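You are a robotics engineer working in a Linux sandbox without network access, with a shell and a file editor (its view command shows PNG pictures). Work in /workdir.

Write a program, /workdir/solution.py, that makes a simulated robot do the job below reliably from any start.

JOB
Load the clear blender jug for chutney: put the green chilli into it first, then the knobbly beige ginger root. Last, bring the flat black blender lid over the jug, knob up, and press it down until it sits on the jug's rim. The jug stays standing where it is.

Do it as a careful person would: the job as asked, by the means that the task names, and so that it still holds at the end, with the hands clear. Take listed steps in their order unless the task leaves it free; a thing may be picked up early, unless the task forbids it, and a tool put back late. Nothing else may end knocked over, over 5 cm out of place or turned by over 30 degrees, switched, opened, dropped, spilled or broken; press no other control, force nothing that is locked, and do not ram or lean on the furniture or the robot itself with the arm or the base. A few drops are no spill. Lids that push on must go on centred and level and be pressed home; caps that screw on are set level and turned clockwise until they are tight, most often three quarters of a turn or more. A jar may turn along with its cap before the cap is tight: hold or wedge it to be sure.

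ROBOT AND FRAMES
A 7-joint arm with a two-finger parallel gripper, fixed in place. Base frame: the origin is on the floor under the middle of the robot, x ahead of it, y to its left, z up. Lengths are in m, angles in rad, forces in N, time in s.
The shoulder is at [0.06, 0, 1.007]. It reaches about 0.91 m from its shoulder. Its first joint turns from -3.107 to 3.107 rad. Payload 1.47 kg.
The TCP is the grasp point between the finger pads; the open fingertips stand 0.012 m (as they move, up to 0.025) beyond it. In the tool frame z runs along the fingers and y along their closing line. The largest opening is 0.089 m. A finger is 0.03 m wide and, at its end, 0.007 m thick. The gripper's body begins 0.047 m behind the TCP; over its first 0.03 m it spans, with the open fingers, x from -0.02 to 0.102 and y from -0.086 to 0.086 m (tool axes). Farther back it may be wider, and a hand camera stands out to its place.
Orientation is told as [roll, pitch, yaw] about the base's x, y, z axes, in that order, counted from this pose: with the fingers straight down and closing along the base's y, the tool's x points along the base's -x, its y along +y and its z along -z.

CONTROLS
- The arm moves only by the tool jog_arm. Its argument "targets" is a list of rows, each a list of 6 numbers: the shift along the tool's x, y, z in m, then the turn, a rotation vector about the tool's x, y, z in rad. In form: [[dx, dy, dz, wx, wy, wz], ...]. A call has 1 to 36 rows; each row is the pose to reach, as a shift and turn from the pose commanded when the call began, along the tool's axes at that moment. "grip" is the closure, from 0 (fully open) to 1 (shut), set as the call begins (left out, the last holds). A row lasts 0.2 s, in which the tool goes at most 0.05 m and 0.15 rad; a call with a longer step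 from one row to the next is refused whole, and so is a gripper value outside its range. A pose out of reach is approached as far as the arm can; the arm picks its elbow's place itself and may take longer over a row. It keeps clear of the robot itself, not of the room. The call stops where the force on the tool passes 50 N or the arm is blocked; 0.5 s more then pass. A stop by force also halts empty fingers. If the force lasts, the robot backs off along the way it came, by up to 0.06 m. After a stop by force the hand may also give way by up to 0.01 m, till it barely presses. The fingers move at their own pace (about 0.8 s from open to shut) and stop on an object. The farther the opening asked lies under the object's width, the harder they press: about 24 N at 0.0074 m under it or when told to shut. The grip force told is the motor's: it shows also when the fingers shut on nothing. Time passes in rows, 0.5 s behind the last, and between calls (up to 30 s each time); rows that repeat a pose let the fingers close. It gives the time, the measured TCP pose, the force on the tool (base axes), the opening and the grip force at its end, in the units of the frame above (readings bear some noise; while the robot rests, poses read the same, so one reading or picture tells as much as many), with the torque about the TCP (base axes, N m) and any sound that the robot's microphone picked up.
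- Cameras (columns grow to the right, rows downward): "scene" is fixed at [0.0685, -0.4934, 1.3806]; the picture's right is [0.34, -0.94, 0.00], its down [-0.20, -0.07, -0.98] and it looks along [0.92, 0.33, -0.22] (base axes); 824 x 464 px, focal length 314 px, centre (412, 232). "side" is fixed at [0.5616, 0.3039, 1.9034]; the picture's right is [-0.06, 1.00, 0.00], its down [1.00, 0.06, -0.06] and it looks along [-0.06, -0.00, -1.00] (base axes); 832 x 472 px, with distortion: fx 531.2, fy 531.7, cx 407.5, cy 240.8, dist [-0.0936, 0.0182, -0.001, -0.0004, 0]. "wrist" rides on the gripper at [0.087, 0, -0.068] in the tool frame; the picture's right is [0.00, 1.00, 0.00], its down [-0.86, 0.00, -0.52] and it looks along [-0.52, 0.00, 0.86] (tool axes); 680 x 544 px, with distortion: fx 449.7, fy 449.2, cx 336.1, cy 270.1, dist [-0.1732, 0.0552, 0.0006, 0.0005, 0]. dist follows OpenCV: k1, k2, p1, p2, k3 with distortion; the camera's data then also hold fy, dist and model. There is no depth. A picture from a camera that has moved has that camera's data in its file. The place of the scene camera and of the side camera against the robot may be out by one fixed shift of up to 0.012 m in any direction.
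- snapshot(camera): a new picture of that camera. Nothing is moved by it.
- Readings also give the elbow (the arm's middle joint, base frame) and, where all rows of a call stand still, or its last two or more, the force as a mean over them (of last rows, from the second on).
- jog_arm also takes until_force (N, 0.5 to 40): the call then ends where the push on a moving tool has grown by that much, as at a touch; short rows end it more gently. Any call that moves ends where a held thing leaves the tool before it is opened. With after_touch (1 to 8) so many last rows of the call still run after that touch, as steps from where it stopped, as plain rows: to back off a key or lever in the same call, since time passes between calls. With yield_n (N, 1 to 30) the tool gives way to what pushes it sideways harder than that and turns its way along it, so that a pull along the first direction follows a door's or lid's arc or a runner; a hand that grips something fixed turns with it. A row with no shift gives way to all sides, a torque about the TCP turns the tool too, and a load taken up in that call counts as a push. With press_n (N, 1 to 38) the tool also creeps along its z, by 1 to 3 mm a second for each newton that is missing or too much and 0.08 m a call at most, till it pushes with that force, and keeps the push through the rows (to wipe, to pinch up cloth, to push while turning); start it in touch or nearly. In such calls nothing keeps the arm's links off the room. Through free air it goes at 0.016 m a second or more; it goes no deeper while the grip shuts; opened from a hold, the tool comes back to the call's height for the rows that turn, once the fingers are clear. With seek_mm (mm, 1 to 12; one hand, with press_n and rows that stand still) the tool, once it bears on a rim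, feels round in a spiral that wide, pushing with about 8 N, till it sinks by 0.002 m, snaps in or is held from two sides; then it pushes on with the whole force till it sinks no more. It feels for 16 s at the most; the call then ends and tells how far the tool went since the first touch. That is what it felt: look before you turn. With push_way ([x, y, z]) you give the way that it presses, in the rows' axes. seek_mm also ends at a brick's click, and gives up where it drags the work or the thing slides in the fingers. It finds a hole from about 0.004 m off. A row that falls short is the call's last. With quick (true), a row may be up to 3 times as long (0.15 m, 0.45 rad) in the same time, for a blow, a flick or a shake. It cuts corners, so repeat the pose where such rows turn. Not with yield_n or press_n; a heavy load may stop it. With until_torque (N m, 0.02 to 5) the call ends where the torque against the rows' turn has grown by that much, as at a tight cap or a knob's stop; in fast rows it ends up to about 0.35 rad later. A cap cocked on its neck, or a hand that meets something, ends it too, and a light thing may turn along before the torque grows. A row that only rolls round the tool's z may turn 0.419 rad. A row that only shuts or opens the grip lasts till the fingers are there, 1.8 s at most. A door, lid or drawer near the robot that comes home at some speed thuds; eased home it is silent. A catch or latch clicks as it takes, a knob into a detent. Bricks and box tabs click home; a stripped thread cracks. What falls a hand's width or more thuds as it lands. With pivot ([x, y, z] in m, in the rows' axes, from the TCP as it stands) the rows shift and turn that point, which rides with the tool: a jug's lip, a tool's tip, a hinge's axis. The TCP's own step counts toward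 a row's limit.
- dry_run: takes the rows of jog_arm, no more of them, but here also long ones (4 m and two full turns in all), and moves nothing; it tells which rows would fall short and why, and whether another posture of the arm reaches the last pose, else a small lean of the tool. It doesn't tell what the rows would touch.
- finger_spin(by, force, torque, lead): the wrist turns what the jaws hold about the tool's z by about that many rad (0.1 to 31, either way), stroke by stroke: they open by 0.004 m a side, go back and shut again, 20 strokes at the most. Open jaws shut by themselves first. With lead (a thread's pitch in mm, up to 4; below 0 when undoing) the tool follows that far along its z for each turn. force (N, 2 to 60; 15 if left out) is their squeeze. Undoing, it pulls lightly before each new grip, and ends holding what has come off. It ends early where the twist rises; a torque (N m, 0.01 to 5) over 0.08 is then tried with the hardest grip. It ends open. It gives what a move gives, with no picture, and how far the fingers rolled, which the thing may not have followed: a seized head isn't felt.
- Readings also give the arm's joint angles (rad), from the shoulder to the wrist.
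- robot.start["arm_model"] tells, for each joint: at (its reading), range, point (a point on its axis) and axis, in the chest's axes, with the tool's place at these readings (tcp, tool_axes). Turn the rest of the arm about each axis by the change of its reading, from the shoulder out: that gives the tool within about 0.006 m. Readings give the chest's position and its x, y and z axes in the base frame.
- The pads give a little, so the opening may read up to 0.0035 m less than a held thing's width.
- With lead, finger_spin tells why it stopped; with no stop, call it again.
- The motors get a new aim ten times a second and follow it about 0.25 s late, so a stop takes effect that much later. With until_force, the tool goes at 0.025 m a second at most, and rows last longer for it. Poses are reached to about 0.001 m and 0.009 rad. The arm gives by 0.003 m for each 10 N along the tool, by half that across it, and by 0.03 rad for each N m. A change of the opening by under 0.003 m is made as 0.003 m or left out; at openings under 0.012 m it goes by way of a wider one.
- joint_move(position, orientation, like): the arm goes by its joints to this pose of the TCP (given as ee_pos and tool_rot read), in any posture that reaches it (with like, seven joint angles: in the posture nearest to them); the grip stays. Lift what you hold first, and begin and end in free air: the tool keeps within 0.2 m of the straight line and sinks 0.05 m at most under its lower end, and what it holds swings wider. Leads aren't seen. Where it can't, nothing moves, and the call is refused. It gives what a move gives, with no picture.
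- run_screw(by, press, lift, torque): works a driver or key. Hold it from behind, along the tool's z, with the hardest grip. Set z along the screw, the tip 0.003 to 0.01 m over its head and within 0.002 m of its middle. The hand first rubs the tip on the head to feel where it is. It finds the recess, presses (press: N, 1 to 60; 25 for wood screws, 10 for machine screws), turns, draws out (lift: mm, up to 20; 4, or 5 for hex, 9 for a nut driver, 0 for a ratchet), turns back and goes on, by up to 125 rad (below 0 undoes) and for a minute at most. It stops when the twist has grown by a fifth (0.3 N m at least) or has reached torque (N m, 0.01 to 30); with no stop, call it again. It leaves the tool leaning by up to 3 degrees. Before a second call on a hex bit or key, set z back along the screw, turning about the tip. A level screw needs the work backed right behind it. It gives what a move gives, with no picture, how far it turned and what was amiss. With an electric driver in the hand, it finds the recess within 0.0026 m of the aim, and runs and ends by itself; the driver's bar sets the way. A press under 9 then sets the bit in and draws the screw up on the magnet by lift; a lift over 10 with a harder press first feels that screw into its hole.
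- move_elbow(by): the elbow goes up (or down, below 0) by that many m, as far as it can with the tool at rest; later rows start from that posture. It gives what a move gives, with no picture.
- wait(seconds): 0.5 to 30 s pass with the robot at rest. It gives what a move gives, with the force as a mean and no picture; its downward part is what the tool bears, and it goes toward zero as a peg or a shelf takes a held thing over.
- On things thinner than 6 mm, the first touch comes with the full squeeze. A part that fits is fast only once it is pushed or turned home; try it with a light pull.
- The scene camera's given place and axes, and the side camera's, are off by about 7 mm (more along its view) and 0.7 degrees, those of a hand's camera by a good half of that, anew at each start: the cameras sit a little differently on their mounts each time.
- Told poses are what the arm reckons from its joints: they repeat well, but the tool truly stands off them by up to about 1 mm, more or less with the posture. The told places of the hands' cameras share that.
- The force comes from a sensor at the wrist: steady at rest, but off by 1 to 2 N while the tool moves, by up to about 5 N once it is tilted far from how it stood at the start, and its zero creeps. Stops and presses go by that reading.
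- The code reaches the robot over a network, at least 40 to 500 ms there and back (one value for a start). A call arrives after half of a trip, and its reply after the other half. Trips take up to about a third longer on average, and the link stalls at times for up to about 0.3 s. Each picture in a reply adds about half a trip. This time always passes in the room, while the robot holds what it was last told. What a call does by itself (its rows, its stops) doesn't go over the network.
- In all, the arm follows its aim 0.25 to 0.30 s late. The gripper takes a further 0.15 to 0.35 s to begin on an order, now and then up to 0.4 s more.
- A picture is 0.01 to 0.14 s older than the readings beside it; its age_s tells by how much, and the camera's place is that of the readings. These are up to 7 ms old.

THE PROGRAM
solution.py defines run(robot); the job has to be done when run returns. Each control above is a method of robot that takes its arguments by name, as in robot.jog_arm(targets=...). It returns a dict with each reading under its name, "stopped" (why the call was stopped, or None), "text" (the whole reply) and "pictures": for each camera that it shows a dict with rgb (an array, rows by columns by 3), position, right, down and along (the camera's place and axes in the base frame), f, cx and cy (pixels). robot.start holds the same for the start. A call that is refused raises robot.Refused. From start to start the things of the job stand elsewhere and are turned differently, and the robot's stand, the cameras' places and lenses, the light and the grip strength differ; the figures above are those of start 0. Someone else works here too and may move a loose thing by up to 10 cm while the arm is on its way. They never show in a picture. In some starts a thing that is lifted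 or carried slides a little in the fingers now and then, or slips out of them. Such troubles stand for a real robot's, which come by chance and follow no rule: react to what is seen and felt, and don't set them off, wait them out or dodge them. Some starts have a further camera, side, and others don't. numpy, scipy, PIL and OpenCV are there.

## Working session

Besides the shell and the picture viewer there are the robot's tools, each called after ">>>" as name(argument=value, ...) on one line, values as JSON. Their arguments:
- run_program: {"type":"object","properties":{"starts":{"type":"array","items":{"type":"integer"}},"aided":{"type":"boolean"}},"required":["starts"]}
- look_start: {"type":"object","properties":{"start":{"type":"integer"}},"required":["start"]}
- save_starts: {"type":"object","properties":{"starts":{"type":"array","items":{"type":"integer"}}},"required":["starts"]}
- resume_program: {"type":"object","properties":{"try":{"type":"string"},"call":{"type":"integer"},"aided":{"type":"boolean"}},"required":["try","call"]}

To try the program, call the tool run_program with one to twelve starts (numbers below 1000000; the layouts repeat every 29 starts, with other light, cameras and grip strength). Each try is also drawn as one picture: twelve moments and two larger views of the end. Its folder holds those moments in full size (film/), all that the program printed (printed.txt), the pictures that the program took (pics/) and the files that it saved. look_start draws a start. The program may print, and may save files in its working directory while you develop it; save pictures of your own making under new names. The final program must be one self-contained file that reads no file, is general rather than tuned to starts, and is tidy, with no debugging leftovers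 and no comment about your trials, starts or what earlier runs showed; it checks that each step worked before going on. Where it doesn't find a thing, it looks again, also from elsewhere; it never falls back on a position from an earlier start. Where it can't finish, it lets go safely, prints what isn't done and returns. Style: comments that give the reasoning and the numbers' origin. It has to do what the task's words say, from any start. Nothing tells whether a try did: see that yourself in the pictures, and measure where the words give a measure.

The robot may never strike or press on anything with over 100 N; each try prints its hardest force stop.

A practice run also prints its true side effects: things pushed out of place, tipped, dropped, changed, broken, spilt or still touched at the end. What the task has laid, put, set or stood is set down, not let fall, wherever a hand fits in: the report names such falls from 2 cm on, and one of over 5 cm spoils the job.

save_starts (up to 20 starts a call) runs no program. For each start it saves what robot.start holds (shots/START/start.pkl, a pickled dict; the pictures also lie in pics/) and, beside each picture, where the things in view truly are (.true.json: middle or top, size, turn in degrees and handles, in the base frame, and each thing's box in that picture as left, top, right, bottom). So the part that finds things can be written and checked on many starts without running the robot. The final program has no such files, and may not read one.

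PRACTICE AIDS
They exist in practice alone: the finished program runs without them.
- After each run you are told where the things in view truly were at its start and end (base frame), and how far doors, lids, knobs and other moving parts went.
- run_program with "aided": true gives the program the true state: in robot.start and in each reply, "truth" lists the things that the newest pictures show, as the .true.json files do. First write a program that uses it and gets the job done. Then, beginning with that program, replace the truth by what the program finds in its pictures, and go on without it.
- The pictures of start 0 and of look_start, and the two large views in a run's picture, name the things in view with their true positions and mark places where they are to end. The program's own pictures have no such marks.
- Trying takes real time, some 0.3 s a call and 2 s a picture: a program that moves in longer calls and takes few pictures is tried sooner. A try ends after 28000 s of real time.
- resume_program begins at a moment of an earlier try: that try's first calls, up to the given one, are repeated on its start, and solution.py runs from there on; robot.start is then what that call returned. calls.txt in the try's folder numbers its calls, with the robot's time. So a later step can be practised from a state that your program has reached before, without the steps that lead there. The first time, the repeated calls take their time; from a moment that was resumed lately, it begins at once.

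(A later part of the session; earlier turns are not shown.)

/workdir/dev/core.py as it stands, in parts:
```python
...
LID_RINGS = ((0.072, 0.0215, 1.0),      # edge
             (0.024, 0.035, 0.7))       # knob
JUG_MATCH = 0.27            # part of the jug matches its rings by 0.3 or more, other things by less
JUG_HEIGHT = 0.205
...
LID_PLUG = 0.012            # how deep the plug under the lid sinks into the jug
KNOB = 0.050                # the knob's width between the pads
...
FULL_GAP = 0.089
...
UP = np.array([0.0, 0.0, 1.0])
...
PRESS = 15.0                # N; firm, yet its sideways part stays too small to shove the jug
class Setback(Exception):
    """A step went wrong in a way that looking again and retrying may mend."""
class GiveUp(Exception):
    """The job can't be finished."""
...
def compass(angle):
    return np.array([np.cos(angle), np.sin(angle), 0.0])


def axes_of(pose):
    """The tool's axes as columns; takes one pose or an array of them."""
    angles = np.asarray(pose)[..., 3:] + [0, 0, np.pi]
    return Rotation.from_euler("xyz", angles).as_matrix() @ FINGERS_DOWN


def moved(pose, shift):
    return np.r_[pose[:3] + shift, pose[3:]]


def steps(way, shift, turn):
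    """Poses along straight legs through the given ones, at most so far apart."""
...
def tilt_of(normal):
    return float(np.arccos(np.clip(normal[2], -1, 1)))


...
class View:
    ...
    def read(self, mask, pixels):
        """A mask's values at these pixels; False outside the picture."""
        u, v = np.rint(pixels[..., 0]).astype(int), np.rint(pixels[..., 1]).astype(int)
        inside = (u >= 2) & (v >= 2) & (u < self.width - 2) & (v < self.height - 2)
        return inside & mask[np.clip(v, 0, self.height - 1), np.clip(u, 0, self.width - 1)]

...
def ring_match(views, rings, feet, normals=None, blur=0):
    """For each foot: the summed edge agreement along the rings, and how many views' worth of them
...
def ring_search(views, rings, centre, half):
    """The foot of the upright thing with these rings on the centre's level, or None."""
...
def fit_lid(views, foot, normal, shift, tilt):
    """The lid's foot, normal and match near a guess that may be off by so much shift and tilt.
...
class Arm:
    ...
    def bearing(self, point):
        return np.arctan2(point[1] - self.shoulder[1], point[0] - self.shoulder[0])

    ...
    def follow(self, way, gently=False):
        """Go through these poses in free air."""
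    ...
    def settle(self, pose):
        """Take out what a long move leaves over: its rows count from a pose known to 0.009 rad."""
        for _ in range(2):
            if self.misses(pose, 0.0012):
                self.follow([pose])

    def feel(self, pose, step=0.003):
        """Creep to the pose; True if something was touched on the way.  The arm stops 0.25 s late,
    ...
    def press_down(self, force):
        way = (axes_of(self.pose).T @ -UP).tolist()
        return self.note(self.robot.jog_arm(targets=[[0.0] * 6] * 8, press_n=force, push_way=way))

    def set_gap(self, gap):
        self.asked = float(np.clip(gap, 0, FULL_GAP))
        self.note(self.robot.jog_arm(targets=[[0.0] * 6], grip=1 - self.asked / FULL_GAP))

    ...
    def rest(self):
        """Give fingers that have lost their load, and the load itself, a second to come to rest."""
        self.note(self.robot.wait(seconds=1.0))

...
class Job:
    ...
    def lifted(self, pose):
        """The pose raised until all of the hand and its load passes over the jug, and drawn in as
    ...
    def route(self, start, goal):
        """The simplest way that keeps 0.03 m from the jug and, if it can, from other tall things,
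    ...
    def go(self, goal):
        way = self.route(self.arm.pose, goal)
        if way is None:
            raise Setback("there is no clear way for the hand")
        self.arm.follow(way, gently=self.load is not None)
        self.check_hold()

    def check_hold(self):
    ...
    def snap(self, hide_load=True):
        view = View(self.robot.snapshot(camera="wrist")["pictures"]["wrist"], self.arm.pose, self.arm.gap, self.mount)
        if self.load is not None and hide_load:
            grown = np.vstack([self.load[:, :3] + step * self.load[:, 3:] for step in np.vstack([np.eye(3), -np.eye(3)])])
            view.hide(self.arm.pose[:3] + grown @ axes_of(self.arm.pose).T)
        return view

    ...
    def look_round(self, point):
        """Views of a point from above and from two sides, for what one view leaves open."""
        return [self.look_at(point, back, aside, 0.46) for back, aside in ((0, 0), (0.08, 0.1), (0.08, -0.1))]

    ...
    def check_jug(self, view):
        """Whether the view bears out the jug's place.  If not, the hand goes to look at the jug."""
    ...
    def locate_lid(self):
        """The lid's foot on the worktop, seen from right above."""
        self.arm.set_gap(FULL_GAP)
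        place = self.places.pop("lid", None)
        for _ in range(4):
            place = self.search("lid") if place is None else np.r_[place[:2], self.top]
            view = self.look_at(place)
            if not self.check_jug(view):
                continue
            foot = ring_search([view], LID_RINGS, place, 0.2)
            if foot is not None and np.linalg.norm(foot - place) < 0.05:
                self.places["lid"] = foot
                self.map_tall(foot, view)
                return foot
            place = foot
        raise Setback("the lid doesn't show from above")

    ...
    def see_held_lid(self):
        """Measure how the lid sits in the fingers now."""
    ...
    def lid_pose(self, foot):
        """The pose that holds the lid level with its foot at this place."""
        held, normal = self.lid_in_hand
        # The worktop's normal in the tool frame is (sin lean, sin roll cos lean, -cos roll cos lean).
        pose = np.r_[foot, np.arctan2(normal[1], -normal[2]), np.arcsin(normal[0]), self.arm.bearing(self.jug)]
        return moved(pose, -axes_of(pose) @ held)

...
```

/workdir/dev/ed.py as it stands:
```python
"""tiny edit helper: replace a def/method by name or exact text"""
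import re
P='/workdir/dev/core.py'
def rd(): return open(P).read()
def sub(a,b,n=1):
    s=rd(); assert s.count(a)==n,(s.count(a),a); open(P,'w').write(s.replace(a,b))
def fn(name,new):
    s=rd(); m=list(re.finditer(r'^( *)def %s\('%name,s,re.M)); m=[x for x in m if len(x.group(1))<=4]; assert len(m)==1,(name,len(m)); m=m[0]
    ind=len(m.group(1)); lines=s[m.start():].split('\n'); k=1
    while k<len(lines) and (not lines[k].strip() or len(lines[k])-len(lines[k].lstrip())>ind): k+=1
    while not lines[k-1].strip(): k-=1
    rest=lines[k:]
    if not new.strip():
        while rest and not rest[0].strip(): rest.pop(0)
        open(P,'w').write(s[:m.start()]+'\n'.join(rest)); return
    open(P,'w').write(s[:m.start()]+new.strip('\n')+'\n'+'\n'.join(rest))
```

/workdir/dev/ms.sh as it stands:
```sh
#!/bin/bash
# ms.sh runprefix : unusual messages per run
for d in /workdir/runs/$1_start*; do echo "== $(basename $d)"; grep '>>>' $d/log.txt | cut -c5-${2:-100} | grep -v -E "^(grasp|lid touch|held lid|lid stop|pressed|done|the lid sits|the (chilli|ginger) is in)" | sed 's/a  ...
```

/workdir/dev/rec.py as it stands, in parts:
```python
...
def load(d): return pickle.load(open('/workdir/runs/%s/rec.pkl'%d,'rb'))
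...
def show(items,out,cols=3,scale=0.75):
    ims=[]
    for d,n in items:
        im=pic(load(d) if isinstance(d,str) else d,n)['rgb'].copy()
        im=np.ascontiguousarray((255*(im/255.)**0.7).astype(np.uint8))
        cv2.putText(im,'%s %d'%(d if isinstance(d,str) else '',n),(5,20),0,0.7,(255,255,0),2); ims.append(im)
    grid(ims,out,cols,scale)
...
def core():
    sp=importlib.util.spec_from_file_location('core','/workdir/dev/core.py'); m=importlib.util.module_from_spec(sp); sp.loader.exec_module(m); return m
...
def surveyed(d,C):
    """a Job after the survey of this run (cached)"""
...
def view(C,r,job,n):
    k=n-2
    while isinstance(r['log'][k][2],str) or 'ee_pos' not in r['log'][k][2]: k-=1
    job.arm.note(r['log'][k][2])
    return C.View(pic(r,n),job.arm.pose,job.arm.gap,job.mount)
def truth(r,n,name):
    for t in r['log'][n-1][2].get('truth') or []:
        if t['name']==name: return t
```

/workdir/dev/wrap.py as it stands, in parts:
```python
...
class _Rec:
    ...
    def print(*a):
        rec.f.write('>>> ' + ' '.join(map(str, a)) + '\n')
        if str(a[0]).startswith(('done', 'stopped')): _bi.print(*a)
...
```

```bash
cd /workdir && cat > dev/hook_lid.py <<'E'

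# ---- dev hook: let the lid fall at chosen places on its way
_seat = Job.seat_lid
_cnt = [0]
def _seat_lid(self):
    arm = self.arm
    rng = np.random.default_rng(int(1e4 * abs(self.robot.start["ee_pos"][0] * 7 + self.robot.start["ee_pos"][1])) + _cnt[0])
    _cnt[0] += 1
    if _cnt[0] > 5:
        return _seat(self)
    rim = self.jug + UP * JUG_HEIGHT
    look = self.lid_pose(rim + 0.035 * UP - 0.11 * compass(arm.bearing(rim)))
    way = self.route(arm.pose, look) + [self.lid_pose(rim + 0.012 * UP)]
    poses = steps([arm.pose, *way], 0.01, 0.04)
    k = int(rng.uniform(0.3, 1) * len(poses))
    arm.follow([*poses[2:k:3], poses[k]], gently=True)
    foot = arm.pose[:3] + axes_of(arm.pose) @ self.lid_in_hand[0]
    arm.set_gap(0.07); arm.rest(); self.load = None; self.snap()
    t = self.robot.truth.get('blender lid')
    print("DROP at", np.round(foot - self.jug, 3), round(np.linalg.norm((foot - self.jug)[:2]), 3))
    raise Setback("test drop")
Job.seat_lid = _seat_lid
_take = Job.take_lid
def _take_lid(self, foot):
    t = self.robot.truth.get('blender lid'); j = self.robot.truth.get('blender jug')
    print("TAKE", np.round(foot, 3), t and (t['centre'], t['tilt']), j and j['centre'])
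    return _take(self, foot)
Job.take_lid = _take_lid
Job.put_in = lambda self, name: None
E
cat dev/core.py dev/hook_lid.py dev/wrap.py > solution.py
```

```text
(no output)
```

>>> run_program(starts=[1,2,4,5], aided=true)

```text
start 1: the program ran to its end; ended at 1412 s after 903 calls; force stops 0; side effects: none; picture: runs/020_start1/film.png
truly, at the start (base frame, m): chilli middle [0.471, 0.412, 0.81], turned 110.0 degrees; blender jug middle [0.626, 0.308, 0.903], turned -45.0 degrees; ginger root middle [0.209, 0.479, 0.814], turned -54.0 degrees; blender lid middle [0.74, 0.07, 0.819], turned 136.0 degrees
truly, at the end (base frame, m): chilli middle [0.471, 0.412, 0.81], turned 110.0 degrees; blender jug middle [0.626, 0.308, 0.903], turned -45.0 degrees; ginger root middle [0.209, 0.479, 0.814], turned -54.0 degrees; blender lid middle [0.56, 0.295, 1.025], turned 163.0 degrees; iron turner middle [0.825, 0.6, 0.968], turned -100.0 degrees; right burner knob middle [0.645, 0.54, 0.881], turned to 0.0 degrees (shut 0.0, open 170.0); iron dosa pan middle [0.784, 0.672, 0.954], turned -56.0 degrees; ragi dosa middle [0.783, 0.677, 0.946], its own corners [[0.696, 0.72, 0.946], [0.723, 0.601, 0.946], [0.858, 0.618, 0.946], [0.849, 0.746, 0.946]], 100% lying open; low pan support middle [0.779, 0.676, 0.925], turned 0.0 degrees; drip tray middle [0.779, 0.676, 0.905], turned -25.0 degrees; dinner plate middle [0.545, 0.727, 0.922], turned -45.0 degrees; wooden spatula middle [0.87, 0.455, 0.869], turned -133.0 degrees; lid middle [0.943, 0.431, 0.94], turned -27.0 degrees; steel oil bowl middle [0.851, 0.476, 0.831], turned -45.0 degrees; middle burner knob middle [0.481, 0.704, 0.881], turned to 0.0 degrees (shut 0.0, open 170.0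); oil spoon middle [0.788, 0.364, 0.807], turned 127.0 degrees
truly, parts that move: right burner knob turns from 0 (shut) to 170 (open) degrees: 0 at the start, 0 to 0 on the way, 0 at the end; middle burner knob turns from 0 (shut) to 170 (open) degrees: 0 at the start, 0 to 0 on the way, 0 at the end; top right drawers drawer slides from 0 (shut) to 475 (open) mm: 0 at the start, 0 to 0 on the way, 0 at the end; second right drawers drawer slides from 0 (shut) to 475 (open) mm: 0 at the start, 0 to 0 on the way, 0 at the end; right pot cupboard door turns from 0 (shut) to 108 (open) degrees: 0 at the start, 0 to 0 on the way, 0 at the end
stopped, because the lid couldn't be seated on the jug; not done: press the lid onto the jug

start 2: the program ran to its end; ended at 227 s after 149 calls; force stops 0; side effects: mixer lid on the floor; mixer lid was dropped, not set down; picture: runs/020_start2/film.png
truly, at the start (base frame, m): chilli middle [0.565, 0.204, 0.81], turned -151.0 degrees; blender jug middle [0.563, 0.395, 0.903], turned -47.0 degrees; ginger root middle [0.3, 0.508, 0.814], turned -71.0 degrees; blender lid middle [0.713, 0.141, 0.819], turned -160.0 degrees
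truly, at the end (base frame, m): chilli middle [0.565, 0.204, 0.81], turned -151.0 degrees; blender jug middle [0.563, 0.395, 0.903], turned -47.0 degrees; ginger root middle [0.3, 0.508, 0.814], turned -71.0 degrees; blender lid middle [0.31, 0.41, 0.019], turned -123.0 degrees
truly, parts that move: right burner knob turns from 0 (shut) to 170 (open) degrees: 0 at the start, 0 to 0 on the way, 0 at the end; top right drawers drawer slides from 0 (shut) to 475 (open) mm: 0 at the start, 0 to 0 on the way, 0 at the end; right pot cupboard door turns from 0 (shut) to 108 (open) degrees: 0 at the start, 0 to 0 on the way, 0 at the end; second right drawers drawer slides from 0 (shut) to 475 (open) mm: 0 at the start, 0 to 0 on the way, 0 at the end; middle burner knob turns from 0 (shut) to 170 (open) degrees: 0 at the start, 0 to 0 on the way, 0 at the end
stopped, because the lid is nowhere to be seen; not done: press the lid onto the jug

start 4: the program ran to its end; ended at 318 s after 196 calls; force stops 0; side effects: none; picture: runs/020_start4/film.png
truly, at the start (base frame, m): chilli middle [0.416, 0.2, 0.81], turned 146.0 degrees; blender jug middle [0.555, 0.308, 0.903], turned -45.0 degrees; ginger root middle [0.29, 0.393, 0.814], turned 119.0 degrees; blender lid middle [0.679, 0.021, 0.819], turned 111.0 degrees
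truly, at the end (base frame, m): chilli middle [0.403, 0.174, 0.81], turned 131.0 degrees; blender jug middle [0.555, 0.308, 0.903], turned -45.0 degrees; ginger root middle [0.29, 0.393, 0.814], turned 119.0 degrees; blender lid middle [0.408, 0.223, 0.82], turned 106.0 degrees; tongs middle [0.735, 0.276, 0.815], turned -42.0 degrees; oil spoon middle [0.718, 0.364, 0.807], turned 127.0 degrees; right burner knob middle [0.574, 0.54, 0.881], turned to 0.0 degrees (shut 0.0, open 170.0)
truly, parts that move: right burner knob turns from 0 (shut) to 170 (open) degrees: 0 at the start, 0 to 0 on the way, 0 at the end; middle burner knob turns from 0 (shut) to 170 (open) degrees: 0 at the start, 0 to 0 on the way, 0 at the end; top right drawers drawer slides from 0 (shut) to 475 (open) mm: 0 at the start, 0 to 0 on the way, 0 at the end; second right drawers drawer slides from 0 (shut) to 475 (open) mm: 0 at the start, 0 to 0 on the way, 0 at the end; right pot cupboard door turns from 0 (shut) to 108 (open) degrees: 0 at the start, 0 to 0 on the way, 0 at the end; kitchen scale tare button slides from 0 (shut) to 2 (open) mm: -0 at the start, -0 to -0 on the way, -0 at the end; left pot cupboard door turns from 0 (shut) to 108 (open) degrees: 0 at the start, 0 to 0 on the way, 0 at the end
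stopped, because the lid couldn't be seated on the jug; not done: press the lid onto the jug

start 5: the program ran to its end; ended at 1173 s after 822 calls; force stops 0; side effects: none; picture: runs/020_start5/film.png
truly, at the start (base frame, m): chilli middle [0.409, 0.226, 0.81], turned -8.0 degrees; blender jug middle [0.403, 0.462, 0.903], turned 134.0 degrees; ginger root middle [0.271, 0.354, 0.814], turned -85.0 degrees; blender lid middle [0.648, 0.023, 0.819], turned 92.0 degrees
truly, at the end (base frame, m): chilli middle [0.409, 0.226, 0.81], turned -8.0 degrees; blender jug middle [0.403, 0.462, 0.903], turned 134.0 degrees; ginger root middle [0.271, 0.354, 0.814], turned -85.0 degrees; blender lid middle [0.396, 0.415, 1.025], turned 145.0 degrees; paprika jar middle [0.909, 0.35, 1.045], turned -135.0 degrees; lid middle [0.838, 0.466, 0.94], turned -27.0 degrees; black pepper jar middle [0.972, 0.414, 1.045], turned -135.0 degrees; spice rack middle [0.969, 0.414, 0.951], turned -45.0 degrees; lid middle [0.919, 0.477, 0.913], turned -45.0 degrees; wooden spatula middle [0.764, 0.49, 0.869], turned -133.0 degrees; oil jar middle [0.838, 0.466, 0.874], turned -27.0 degrees; salt jar middle [0.919, 0.477, 0.86], turned -45.0 degrees; tongs middle [0.7, 0.311, 0.815], turned -42.0 degrees; iron turner middle [0.719, 0.635, 0.968], turned -100.0 degrees; steel oil bowl middle [0.745, 0.511, 0.831], turned -45.0 degrees; oil spoon middle [0.682, 0.4, 0.807], turned 127.0 degrees
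truly, parts that move: right burner knob turns from 0 (shut) to 170 (open) degrees: 0 at the start, 0 to 0 on the way, 0 at the end; middle burner knob turns from 0 (shut) to 170 (open) degrees: 0 at the start, 0 to 0 on the way, 0 at the end; top right drawers drawer slides from 0 (shut) to 475 (open) mm: 0 at the start, 0 to 0 on the way, 0 at the end; second right drawers drawer slides from 0 (shut) to 475 (open) mm: 0 at the start, 0 to 0 on the way, 0 at the end; right pot cupboard door turns from 0 (shut) to 108 (open) degrees: 0 at the start, 0 to 0 on the way, 0 at the end; spice rack drawer slides from 0 (shut) to 70 (open) mm: 0 at the start, 0 to 0 on the way, 0 at the end
stopped, because the lid couldn't be seated on the jug; not done: press the lid onto the jug
```

```bash
cd /workdir && dev/ms.sh 020 120 40 | grep -v "test drop"
```

```text
== 020_start1
TAKE [0.741 0.07  0.8  ] ([0.74, 0.07, 0.819], 0) [0.626, 0.308, 0.903]
DROP at [-0.047 -0.029  0.229] 0.055
lid on jug [-0.0008 -0.0004 -0.0143] [ 0.012 -0.093  0.996] 0.29
looking for the lid
looking for the lid
looking for the lid
looking for the lid
the lid doesn't show from above
looking for the lid
looking for the lid
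looking for the lid
looking for the lid
the lid doesn't show from above
looking for the lid
looking for the lid
looking for the lid
looking for the lid
the lid doesn't show from above
looking for the lid
looking for the lid
looking for the lid
looking for the lid
the lid doesn't show from above
looking for the lid
looking for the lid
looking for the lid
looking for the lid
the lid doesn't show from above
looking for the lid
looking for the lid
looking for the lid
looking for the lid
the lid doesn't show from above
looking for the lid
looking for the lid
looking for the lid
looking for the lid
the lid doesn't show from above
looking for the lid
== 020_start2
TAKE [0.713 0.141 0.801] ([0.713, 0.141, 0.819], 0) [0.563, 0.395, 0.903]
DROP at [-0.075 -0.063  0.238] 0.098
lid on jug [-0.      0.0001 -0.0165] [-0.114 -0.128  0.985] 0.44
looking for the lid
the arm fell short of a pose
looking for the lid
the arm fell short of a pose
looking for the lid
stopped, because the lid is nowhere to be seen; not done: press the lid onto the jug
== 020_start4
TAKE [0.678 0.02  0.801] ([0.679, 0.021, 0.819], 0) [0.555, 0.308, 0.903]
DROP at [-0.084 -0.069  0.239] 0.109
lid on jug [ 0.0008  0.0005 -0.0158] [-0.112  0.002  0.994] 0.43
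looking for the lid
TAKE [0.408 0.222 0.801] ([0.406, 0.223, 0.82], 180) [0.555, 0.308, 0.903]
the fingers didn't come down beside the lid's knob
TAKE [0.407 0.223 0.801] ([0.407, 0.223, 0.82], 180) [0.555, 0.308, 0.903]
the fingers didn't come down beside the lid's knob
TAKE [0.408 0.223 0.801] ([0.407, 0.223, 0.82], 180) [0.555, 0.308, 0.903]
the lid isn't where it was
TAKE [0.408 0.223 0.801] ([0.407, 0.223, 0.82], 180) [0.555, 0.308, 0.903]
the fingers didn't come down beside the lid's knob
TAKE [0.408 0.223 0.801] ([0.407, 0.223, 0.82], 180) [0.555, 0.308, 0.903]
the fingers didn't come down beside the lid's knob
TAKE [0.408 0.223 0.801] ([0.407, 0.223, 0.82], 180) [0.555, 0.308, 0.903]
the lid isn't where it was
TAKE [0.407 0.223 0.801] ([0.407, 0.223, 0.82], 180) [0.555, 0.308, 0.903]
the fingers didn't come down beside the lid's knob
TAKE [0.407 0.223 0.801] ([0.407, 0.223, 0.82], 180) [0.555, 0.308, 0.903]
the fingers didn't come down beside the lid's knob
TAKE [0.407 0.223 0.801] ([0.407, 0.223, 0.82], 180) [0.555, 0.308, 0.903]
the fingers didn't come down beside the lid's knob
TAKE [0.408 0.223 0.801] ([0.407, 0.223, 0.82], 180) [0.555, 0.308, 0.903]
the fingers didn't come down beside the lid's knob
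TAKE [0.408 0.223 0.801] ([0.407, 0.223, 0.82], 180) [0.555, 0.308, 0.903]
the fingers didn't come down beside the lid's knob
TAKE [0.408 0.223 0.801] ([0.407, 0.223, 0.82], 180) [0.555, 0.308, 0.903]
the fingers didn't come down beside the lid's knob
TAKE [0.407 0.224 0.801] ([0.408, 0.223, 0.82], 180) [0.555, 0.308, 0.903]
the fingers didn't come down beside the lid's knob
stopped, because the lid couldn't be seated on the jug; not done: press the lid onto the jug
== 020_start5
TAKE [0.648 0.023 0.8  ] ([0.648, 0.023, 0.819], 0) [0.403, 0.462, 0.903]
DROP at [ 0.115 -0.295  0.244] 0.317
lid on jug [ 0.001   0.0004 -0.0179] [-0.036 -0.065  0.997] 0.46
looking for the lid
TAKE [0.535 0.148 0.8  ] ([0.535, 0.148, 0.819], 0) [0.403, 0.462, 0.903]
DROP at [-0.023 -0.028  0.225] 0.037
lid on jug [-0.0041  0.0066  0.0065] [0.28  0.231 0.932] 0.25
looking for the lid
looking for the lid
looking for the lid
looking for the lid
the lid doesn't show from above
looking for the lid
looking for the lid
looking for the lid
looking for the lid
the lid doesn't show from above
looking for the lid
looking for the lid
looking for the lid
the lid doesn't show from above
looking for the lid
looking for the lid
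looking for the lid
looking for the lid
the lid doesn't show from above
looking for the lid
looking for the lid
looking for the lid
the lid doesn't show from above
looking for the lid
looking for the lid
looking for the lid
looking for the lid
the lid doesn't show from above
looking for the lid
looking for the lid
looking for the lid
```

```bash
cd /workdir/dev && grep -n -B8 -m1 "didn't come down" ../runs/020_start4/log.txt | cut -c1-120; grep -B6 -m1 "lid on jug" ../runs/020_start1/log.txt | grep snap | cut -c1-20; python3 - <<'E'
from rec import *
def snaps(run,pat,k):
    L=open('../runs/%s/log.txt'%run).read().split('\n'); i=[i for i,l in enumerate(L) if pat in l][0]
    return [(run,int(l.split()[0])) for l in L[:i] if ' snap' in l][-k:]
show(snaps('020_start4',"didn't come down",2)+snaps('020_start1','lid on jug',3)[:2],'a.png',2,0.8)
E
```

```text
69-61 dry_ {'targets': 5} every row is in reach 
70-62 jog_ {'targets': 1,'grip': 0.2359550561797752} 111.9 [0.3716,0.1984,1.1013] [0.003,0.487,-2.574] F[0.2,0.6,-0.3] g
71-63 jog_ {'targets': 11} 114.8 [0.4074,0.2223,0.902] [0.002,0.101,2.908] F[-0.1,0.0,0.5] gap 0.068 q[0.9,-0.2,-0.3,2.4
72-64 snap   chi[0.403,0.173,0.81]/131.0/130 jug[0.555,0.308,0.903]/-45.0/0 gin[0.29,0.393,0.814]/119.0/0 lid[0.406,0.22
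73-65 jog_ {'targets': 2} 116.3 [0.4069,0.2196,0.868] [0.003,0.096,2.91] F[-0.4,0.2,0.5] gap 0.068 q[0.9,-0.1,-0.3,2.5,-
74-66 jog_ {'targets': 20,'until_force': 3.5} 118.6 [0.4078,0.2204,0.8596] [0.003,0.096,2.91] F[-0.2,0.0,1.6] gap 0.068 
75->>> lid touch True 0.01150297355187302
76-67 jog_ {'targets': 3} 120.0 [0.4077,0.2198,0.9031] [-0.009,0.101,2.909] F[-0.2,0.1,0.3] gap 0.068 q[0.9,-0.2,-0.3,2.
77:>>> the fingers didn't come down beside the lid's knob
40 snap   chi[0.471,
42 snap   chi[0.471,
44 snap   chi[0.471,
```

View /workdir/v/a.png

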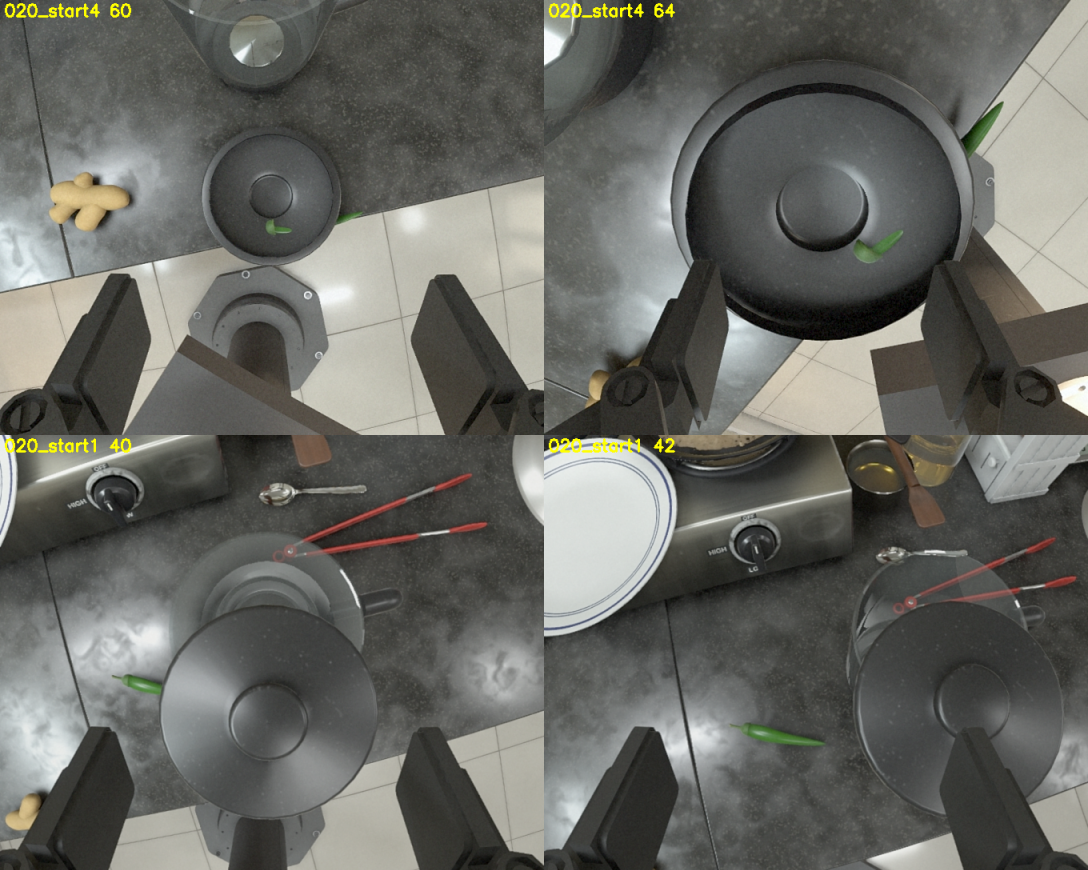

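```bash
cd /workdir/dev && python3 - <<'E'
from ed import *
fn('seat_lid','''
    def seat_lid(self):
        """Lower the held lid onto the jug, press it home and let it go."""
        arm = self.arm
        for _ in range(4):
            rim = self.jug + UP * JUG_HEIGHT
            # No halt on the way: a lid that falls when it is half over the rim turns over.
            self.go(self.lid_pose(rim + 0.006 * UP))
            self.see_held_lid()
            over, home = self.lid_pose(rim + 0.006 * UP), self.lid_pose(rim - LID_PLUG * UP)
            arm.settle(over)
            touched = arm.feel(moved(home, -0.008 * UP), step=0.002)
            self.check_hold()
            print("lid stop", touched, arm.pose[:3] - home[:3])
            # A plug that lands on the rim stops 12 mm high; half of that tells the two apart.
            if touched and arm.pose[2] < home[2] + LID_PLUG / 2:
                arm.press_down(PRESS)
                print("pressed", arm.pose[:3] - home[:3], arm.reply["force"])
                arm.set_gap(KNOB + 0.018)
                self.load, self.places["lid"] = None, rim - LID_PLUG * UP
                arm.follow([self.lifted(moved(arm.pose, 0.04 * UP))])
                return
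            print("the lid's plug didn't go in")
            arm.follow([self.lid_pose(rim + 0.02 * UP)], gently=True)
            # The lid hides what is right under it, so the jug is looked at from 0.11 m short of it.
            self.go(self.lid_pose(rim + 0.035 * UP - 0.11 * compass(arm.bearing(rim))))
            self.check_jug(self.snap())
            self.see_held_lid()
        raise Setback("the lid doesn't go in")
''')
fn('lid_on_jug','''
    def lid_on_jug(self):
        """The lid's foot if it lies on top of the jug, else None; and whether it is seated."""
        self.arm.set_gap(FULL_GAP)
        home = self.jug + UP * (JUG_HEIGHT - LID_PLUG)
        views = self.look_round(home)
        # Its plug may be in the jug, half in it or on top of the rim.
        guesses = [ring_search(views[:1], LID_RINGS, home + rise * UP, 0.08) for rise in (0, LID_PLUG / 2, LID_PLUG)]
        fits = [fit_lid(views, guess, UP, 0.012, 0.1) for guess in guesses if guess is not None]
        foot, normal, match = max(fits, key=lambda fit: fit[2], default=(home, UP, 0))
        print("lid on jug", np.round(foot - home, 4), np.round(normal, 3), round(match, 2))
        # The open jug's rim passes for the lid's edge too, but 17 mm too low and without a knob.
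        if match < 0.5 or foot[2] < home[2] - 0.006:
            self.places.pop("lid", None)
            return None, False
        self.places["lid"] = foot
        # With one side of its plug on the rim, the lid would be 6 mm high and 0.09 rad askew.
        return foot, foot[2] < home[2] + 0.004 and tilt_of(normal) < 0.065
''')
E
cat > t5.py <<'E'
from rec import *
C=core()
for run,n,foot in (('020_start4',60,[0.408,0.222]),('020_start4',None,[0.678,0.02]),('020_start2',None,[0.713,0.141]),('020_start5',None,[0.648,0.023])):
    r,job=surveyed(run,C)
    if n is None: n=[i+1 for i,l in enumerate(r['log']) if l[0]=='snapshot' and i>17][0]
    v=view(C,r,job,n); f=C.ring_search([v],C.LID_RINGS,np.r_[foot,job.top],0.1)
    print(run,n,np.round([C.ring_match([v],((rad,0.039,1),),f)[0][0] for rad in np.arange(0.056,0.072,0.001)],2))
E
python3 t5.py
```

```text
020_start4 60 [0.22 0.29 0.49 0.62 0.55 0.67 0.57 0.5  0.55 0.51 0.45 0.56 0.65 0.62
 0.56 0.46]
020_start4 21 [-0.17 -0.16 -0.09 -0.09 -0.1  -0.08 -0.1  -0.12 -0.1  -0.09  0.08  0.53
  0.76  0.71  0.65  0.44]
020_start2 21 [-0.22 -0.19 -0.17 -0.19 -0.18 -0.19 -0.18 -0.21 -0.17 -0.17  0.09  0.57
  0.81  0.81  0.56  0.35]
020_start5 21 [-0.24 -0.26 -0.24 -0.25 -0.22 -0.21 -0.21 -0.23 -0.22 -0.1   0.4   0.76
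  0.86  0.77  0.62  0.37]
```

```bash
cd /workdir/dev && python3 - <<'E'
from ed import *
sub('''            if foot is not None and np.linalg.norm(foot - place) < 0.05:
''','''            if foot is not None and np.linalg.norm(foot - place) < 0.05:
                # The plug's ring matches by about 0.6 where it shows, and by less than 0 where not.
                if ring_match([view], LID_PLUG_RING, foot)[0][0] > 0.3:
                    raise GiveUp("the lid lies upside down")
''')
sub('''JUG_MATCH = 0.27''','''LID_PLUG_RING = ((0.060, 0.039, 1.0),)  # shows when the lid lies upside down
JUG_MATCH = 0.27''')
s=open('hook_lid.py').read()
a=s.index('    look ='); b=s.index('    foot = arm')
s=s[:a]+'''    d = rng.uniform(0.004, 0.055) if _cnt[0] > 1 else rng.uniform(0.004, 0.02)
    self.go(self.lid_pose(rim + rng.uniform(0.008, 0.04) * UP + d * compass(rng.uniform(0, 6.3))))
'''+s[b:]
open('hook_lid.py','w').write(s)
E
cd ..; cat dev/core.py dev/hook_lid.py dev/wrap.py > solution.py
```

```text
(no output)
```

>>> run_program(starts=[1,2,4,5], aided=true)

```text
start 1: the program ran to its end; ended at 323 s after 209 calls; force stops 0; side effects: none; picture: runs/021_start1/film.png
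truly, at the start (base frame, m): chilli middle [0.471, 0.412, 0.81], turned 110.0 degrees; blender jug middle [0.626, 0.308, 0.903], turned -45.0 degrees; ginger root middle [0.209, 0.479, 0.814], turned -54.0 degrees; blender lid middle [0.74, 0.07, 0.819], turned 136.0 degrees
truly, at the end (base frame, m): chilli middle [0.471, 0.412, 0.81], turned 110.0 degrees; blender jug middle [0.626, 0.308, 0.903], turned -45.0 degrees; ginger root middle [0.209, 0.479, 0.814], turned -54.0 degrees; blender lid middle [0.607, 0.312, 1.021], turned 163.0 degrees; right burner knob middle [0.645, 0.54, 0.881], turned to 0.0 degrees (shut 0.0, open 170.0); tongs middle [0.806, 0.276, 0.815], turned -42.0 degrees; oil spoon middle [0.788, 0.364, 0.807], turned 127.0 degrees; wooden spatula middle [0.87, 0.455, 0.869], turned -133.0 degrees; lid middle [0.943, 0.431, 0.94], turned -27.0 degrees; iron turner middle [0.825, 0.6, 0.968], turned -100.0 degrees; steel oil bowl middle [0.851, 0.476, 0.831], turned -45.0 degrees; paprika jar middle [1.015, 0.315, 1.045], turned -135.0 degrees; oil jar middle [0.943, 0.431, 0.874], turned -27.0 degrees; iron dosa pan middle [0.784, 0.672, 0.954], turned -56.0 degrees; ragi dosa middle [0.783, 0.677, 0.946], its own corners [[0.696, 0.72, 0.946], [0.723, 0.601, 0.946], [0.858, 0.618, 0.946], [0.849, 0.746, 0.946]], 100% lying open; low pan support middle [0.779, 0.676, 0.925], turned 0.0 degrees
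truly, parts that move: right burner knob turns from 0 (shut) to 170 (open) degrees: 0 at the start, 0 to 0 on the way, 0 at the end; middle burner knob turns from 0 (shut) to 170 (open) degrees: 0 at the start, 0 to 0 on the way, 0 at the end; top right drawers drawer slides from 0 (shut) to 475 (open) mm: 0 at the start, 0 to 0 on the way, 0 at the end; second right drawers drawer slides from 0 (shut) to 475 (open) mm: 0 at the start, 0 to 0 on the way, 0 at the end; right pot cupboard door turns from 0 (shut) to 108 (open) degrees: 0 at the start, 0 to 0 on the way, 0 at the end
stopped, because the lid couldn't be seated on the jug; not done: press the lid onto the jug

start 2: the program ran to its end; ended at 390 s after 252 calls; force stops 0; side effects: none; picture: runs/021_start2/film.png
truly, at the start (base frame, m): chilli middle [0.565, 0.204, 0.81], turned -151.0 degrees; blender jug middle [0.563, 0.395, 0.903], turned -47.0 degrees; ginger root middle [0.3, 0.508, 0.814], turned -71.0 degrees; blender lid middle [0.713, 0.141, 0.819], turned -160.0 degrees
truly, at the end (base frame, m): chilli middle [0.565, 0.204, 0.81], turned -151.0 degrees; blender jug middle [0.563, 0.395, 0.903], turned -47.0 degrees; ginger root middle [0.3, 0.508, 0.814], turned -71.0 degrees; blender lid middle [0.527, 0.407, 1.022], turned -156.0 degrees; right burner knob middle [0.645, 0.611, 0.881], turned to 0.0 degrees (shut 0.0, open 170.0); oil spoon middle [0.788, 0.435, 0.807], turned 127.0 degrees; tongs middle [0.806, 0.346, 0.815], turned -42.0 degrees; iron turner middle [0.825, 0.67, 0.968], turned -100.0 degrees; middle burner knob middle [0.482, 0.774, 0.881], turned to 0.0 degrees (shut 0.0, open 170.0); dinner plate middle [0.546, 0.797, 0.922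], turned -45.0 degrees; wooden spatula middle [0.87, 0.525, 0.869], turned -133.0 degrees
truly, parts that move: right burner knob turns from 0 (shut) to 170 (open) degrees: 0 at the start, 0 to 0 on the way, 0 at the end; top right drawers drawer slides from 0 (shut) to 475 (open) mm: 0 at the start, 0 to 0 on the way, 0 at the end; right pot cupboard door turns from 0 (shut) to 108 (open) degrees: 0 at the start, 0 to 0 on the way, 0 at the end; second right drawers drawer slides from 0 (shut) to 475 (open) mm: 0 at the start, 0 to 0 on the way, 0 at the end; kitchen scale tare button slides from 0 (shut) to 2 (open) mm: -0 at the start, -0 to -0 on the way, -0 at the end; middle burner knob turns from 0 (shut) to 170 (open) degrees: 0 at the start, 0 to 0 on the way, 0 at the end
stopped, because the lid couldn't be seated on the jug; not done: press the lid onto the jug

start 4: the program ran to its end; ended at 128 s after 78 calls; force stops 0; side effects: none; picture: runs/021_start4/film.png
truly, at the start (base frame, m): chilli middle [0.416, 0.2, 0.81], turned 146.0 degrees; blender jug middle [0.555, 0.308, 0.903], turned -45.0 degrees; ginger root middle [0.29, 0.393, 0.814], turned 119.0 degrees; blender lid middle [0.679, 0.021, 0.819], turned 111.0 degrees
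truly, at the end (base frame, m): chilli middle [0.416, 0.2, 0.81], turned 146.0 degrees; blender jug middle [0.555, 0.308, 0.903], turned -45.0 degrees; ginger root middle [0.29, 0.393, 0.814], turned 119.0 degrees; blender lid middle [0.527, 0.335, 1.021], turned 139.0 degrees
truly, parts that move: right burner knob turns from 0 (shut) to 170 (open) degrees: 0 at the start, 0 to 0 on the way, 0 at the end; middle burner knob turns from 0 (shut) to 170 (open) degrees: 0 at the start, 0 to 0 on the way, 0 at the end; top right drawers drawer slides from 0 (shut) to 475 (open) mm: 0 at the start, 0 to 0 on the way, 0 at the end; second right drawers drawer slides from 0 (shut) to 475 (open) mm: 0 at the start, 0 to 0 on the way, 0 at the end; right pot cupboard door turns from 0 (shut) to 108 (open) degrees: 0 at the start, 0 to 0 on the way, 0 at the end; kitchen scale tare button slides from 0 (shut) to 2 (open) mm: -0 at the start, -0 to -0 on the way, -0 at the end
stopped, because the lid is nowhere to be seen; not done: press the lid onto the jug

start 5: the program ran to its end; ended at 279 s after 180 calls; force stops 0; side effects: none; picture: runs/021_start5/film.png
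truly, at the start (base frame, m): chilli middle [0.409, 0.226, 0.81], turned -8.0 degrees; blender jug middle [0.403, 0.462, 0.903], turned 134.0 degrees; ginger root middle [0.271, 0.354, 0.814], turned -85.0 degrees; blender lid middle [0.648, 0.023, 0.819], turned 92.0 degrees
truly, at the end (base frame, m): chilli middle [0.409, 0.226, 0.81], turned -8.0 degrees; blender jug middle [0.411, 0.468, 0.903], turned 125.0 degrees; ginger root middle [0.271, 0.354, 0.814], turned -85.0 degrees; blender lid middle [0.423, 0.445, 1.012], turned 127.0 degrees; right burner knob middle [0.539, 0.575, 0.881], turned to 0.0 degrees (shut 0.0, open 170.0); tongs middle [0.7, 0.311, 0.815], turned -42.0 degrees; oil spoon middle [0.682, 0.4, 0.807], turned 127.0 degrees
truly, parts that move: right burner knob turns from 0 (shut) to 170 (open) degrees: 0 at the start, 0 to 0 on the way, 0 at the end; middle burner knob turns from 0 (shut) to 170 (open) degrees: 0 at the start, 0 to 0 on the way, 0 at the end; top right drawers drawer slides from 0 (shut) to 475 (open) mm: 0 at the start, 0 to 0 on the way, 0 at the end; second right drawers drawer slides from 0 (shut) to 475 (open) mm: 0 at the start, 0 to 0 on the way, 0 at the end; right pot cupboard door turns from 0 (shut) to 108 (open) degrees: 0 at the start, 0 to 0 on the way, 0 at the end
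done: the chilli and the ginger are in the jug and its lid is on
```

```bash
cd /workdir && dev/ms.sh 021 120 22 | grep -v "test drop"
```

```text
== 021_start1
TAKE [0.741 0.07  0.801] ([0.74, 0.07, 0.819], 0) [0.626, 0.308, 0.903]
DROP at [-0.001 -0.017  0.216] 0.017
lid on jug [-0.0004 -0.0183  0.0095] [0.036 0.265 0.963] 0.76
TAKE [0.608 0.306 1.003] ([0.607, 0.312, 1.021], 16) [0.626, 0.308, 0.903]
the lid isn't where it was
lid on jug [-0.0003 -0.0182  0.0095] [0.036 0.267 0.963] 0.76
TAKE [0.608 0.306 1.003] ([0.607, 0.312, 1.021], 16) [0.626, 0.308, 0.903]
the lid isn't where it was
lid on jug [-0.0004 -0.0183  0.0096] [0.037 0.263 0.964] 0.76
TAKE [0.608 0.306 1.003] ([0.607, 0.312, 1.021], 16) [0.626, 0.308, 0.903]
the lid isn't where it was
lid on jug [-0.0003 -0.0181  0.0097] [0.038 0.263 0.964] 0.75
TAKE [0.608 0.307 1.003] ([0.607, 0.312, 1.021], 16) [0.626, 0.308, 0.903]
the lid isn't where it was
lid on jug [-0.0004 -0.0182  0.0093] [0.041 0.264 0.964] 0.77
TAKE [0.608 0.306 1.003] ([0.607, 0.312, 1.021], 16) [0.626, 0.308, 0.903]
the lid isn't where it was
lid on jug [-0.0005 -0.0183  0.0097] [0.044 0.266 0.963] 0.76
TAKE [0.608 0.306 1.003] ([0.607, 0.312, 1.021], 16) [0.626, 0.308, 0.903]
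the lid isn't where it was
lid on jug [-0.0003 -0.018   0.0094] [0.042 0.262 0.964] 0.78
== 021_start2
TAKE [0.713 0.141 0.8  ] ([0.713, 0.141, 0.819], 0) [0.563, 0.395, 0.903]
the fingers didn't close on the lid's knob
TAKE [0.782 0.091 0.8  ] ([0.782, 0.092, 0.819], 0) [0.563, 0.395, 0.903]
row 4: the held thing left the tool
looking for the lid
TAKE [0.781 0.092 0.8  ] ([0.781, 0.093, 0.819], 0) [0.563, 0.395, 0.903]
DROP at [-0.012  0.01   0.226] 0.016
lid on jug [-0.0098  0.0086  0.0101] [ 0.172 -0.138  0.975] 0.76
TAKE [0.536 0.421 1.004] ([0.538, 0.419, 1.02], 11) [0.563, 0.395, 0.903]
DROP at [0.023 0.014 0.214] 0.027
lid on jug [0.0161 0.0085 0.01  ] [-0.258 -0.155  0.953] 0.79
TAKE [0.562 0.421 1.003] ([0.557, 0.42, 1.021], 17) [0.563, 0.395, 0.903]
DROP at [-0.052  0.006  0.217] 0.052
lid on jug [-0.0519  0.0079  0.0133] [0.005 0.006 1.   ] 0.78
TAKE [0.494 0.42  1.007] ([0.493, 0.42, 1.025], 0) [0.563, 0.395, 0.903]
DROP at [-0.028 -0.008  0.221] 0.029
lid on jug [-0.0237 -0.0072  0.0115] [0.293 0.117 0.949] 0.78
TAKE [0.522 0.405 1.005] ([0.527, 0.407, 1.022], 19) [0.563, 0.395, 0.903]
== 021_start4
TAKE [0.678 0.02  0.801] ([0.679, 0.021, 0.819], 0) [0.555, 0.308, 0.903]
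DROP at [-0.013  0.009  0.237] 0.016
lid on jug [0. 0. 0.] [0. 0. 1.] 0
looking for the lid
stopped, because the lid is nowhere to be seen; not done: press the lid onto the jug
== 021_start5
TAKE [0.648 0.022 0.801] ([0.648, 0.023, 0.819], 0) [0.403, 0.462, 0.903]
DROP at [-0.008 -0.003  0.246] 0.009
lid on jug [-0.0075 -0.0038  0.0081] [0.076 0.054 0.996] 0.69
TAKE [0.412 0.44  1.002] ([0.413, 0.441, 1.02], 7) [0.403, 0.462, 0.903]
DROP at [-0.011  0.05   0.242] 0.051
lid on jug [-0.0077  0.0498  0.013 ] [-0.001 -0.01   1.   ] 0.74
TAKE [0.412 0.493 1.007] ([0.411, 0.493, 1.025], 0) [0.403, 0.462, 0.903]
DROP at [-0.012  0.012  0.23 ] 0.017
lid on jug [-0.0106  0.0114  0.0093] [ 0.188 -0.15   0.971] 0.73
TAKE [0.409 0.455 1.003] ([0.411, 0.452, 1.02], 12) [0.403, 0.462, 0.903]
the fingers didn't close on the lid's knob
lid on jug [0.0006 0.011  0.0063] [ 0.098 -0.145  0.985] 0.68
TAKE [0.42  0.454 1.   ] ([0.421, 0.453, 1.019], 8) [0.41, 0.467, 0.903]
DROP at [ 0.009 -0.011  0.228] 0.014
lid on jug [ 0.0111 -0.0093  0.0081] [-0.056  0.164  0.985] 0.72
TAKE [0.431 0.434 1.002] ([0.429, 0.438, 1.02], 11) [0.41, 0.467, 0.903]
DROP at [0.027 0.043 0.226] 0.051
```

```bash
cd /workdir/dev && cat > t7.py <<'E'
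from rec import *
import os,sys
for run in sorted(os.listdir('../runs')):
    if not (sys.argv[1]<=run[:3]<=sys.argv[2]) or not os.path.exists('../runs/%s/rec.pkl'%run): continue
    r=load(run); held=None; out=[]
    for n,(name,k,rep) in enumerate(r['log'],1):
        if not isinstance(rep,dict) or name not in('jog_arm','wait'): continue
        if held is None:
            if 'grip' in k and rep['grip_force']>8 and rep['finger_gap']>0.006:
                held=dict(t=rep['time'],p=np.array(rep['ee_pos']),last=np.array(rep['ee_pos']),what='chi' if rep['finger_gap']<0.025 else 'lid' if rep['ee_pos'][2]>0.843 else 'gin')
            continue
        p=np.array(rep['ee_pos']); d=p-held['p']
        if 'left the tool' in (rep['stopped'] or '') or (rep['grip_force']<2 and 'grip' not in k):
            out.append('%s SLIP t%.1f h%.2f xy%.2f'%(held['what'],rep['time']-held['t'],d[2],np.linalg.norm(d[:2]))); held=None
        elif 'grip' in k and rep['grip_force']<2:
            out.append(held['what']); held=None
    print(run,', '.join(out))
E
python3 t7.py 016 019
```

```text
016_start0 chi, gin, lid
016_start13 chi, gin, lid
016_start15 chi, chi, gin, lid
016_start28 chi, gin, lid
016_start3 chi, gin, lid SLIP t5.1 h0.24 xy0.07
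016_start7 chi, gin SLIP t7.4 h0.24 xy0.22, gin, lid
017_start11 chi, gin, lid
017_start17 chi, gin
017_start20 chi, gin SLIP t4.2 h0.16 xy0.00, gin SLIP t4.3 h0.14 xy0.02, gin, lid SLIP t2.8 h0.05 xy0.00, lid SLIP t11.4 h0.22 xy0.38
017_start22 chi, gin, lid
017_start27 chi, gin, lid
017_start3 chi, gin
018_start10 chi, gin, lid
018_start12 chi, gin, lid SLIP t2.2 h0.05 xy0.00, lid
018_start18 chi, gin, lid SLIP t2.4 h0.05 xy0.00, lid
018_start19 chi, gin SLIP t1.2 h0.05 xy0.01, gin, lid
018_start23 chi SLIP t4.4 h0.24 xy0.00, chi SLIP t1.5 h0.05 xy0.00, chi, gin SLIP t1.9 h0.05 xy0.00, gin SLIP t1.4 h0.04 xy0.02, gin, lid
018_start24 chi, gin, lid
019_start17 chi, gin, lid
019_start19 chi SLIP t5.3 h0.25 xy0.10, chi SLIP t1.2 h0.05 xy0.00, chi, gin SLIP t1.3 h0.05 xy0.01, gin, lid
019_start24 chi, gin, lid
019_start26 chi SLIP t13.1 h0.22 xy0.14, gin SLIP t1.4 h0.05 xy0.00, gin SLIP t3.9 h0.14 xy0.01, gin, lid
019_start3 chi, gin, lid
019_start9 chi, gin, lid SLIP t3.8 h0.15 xy0.00, lid
```

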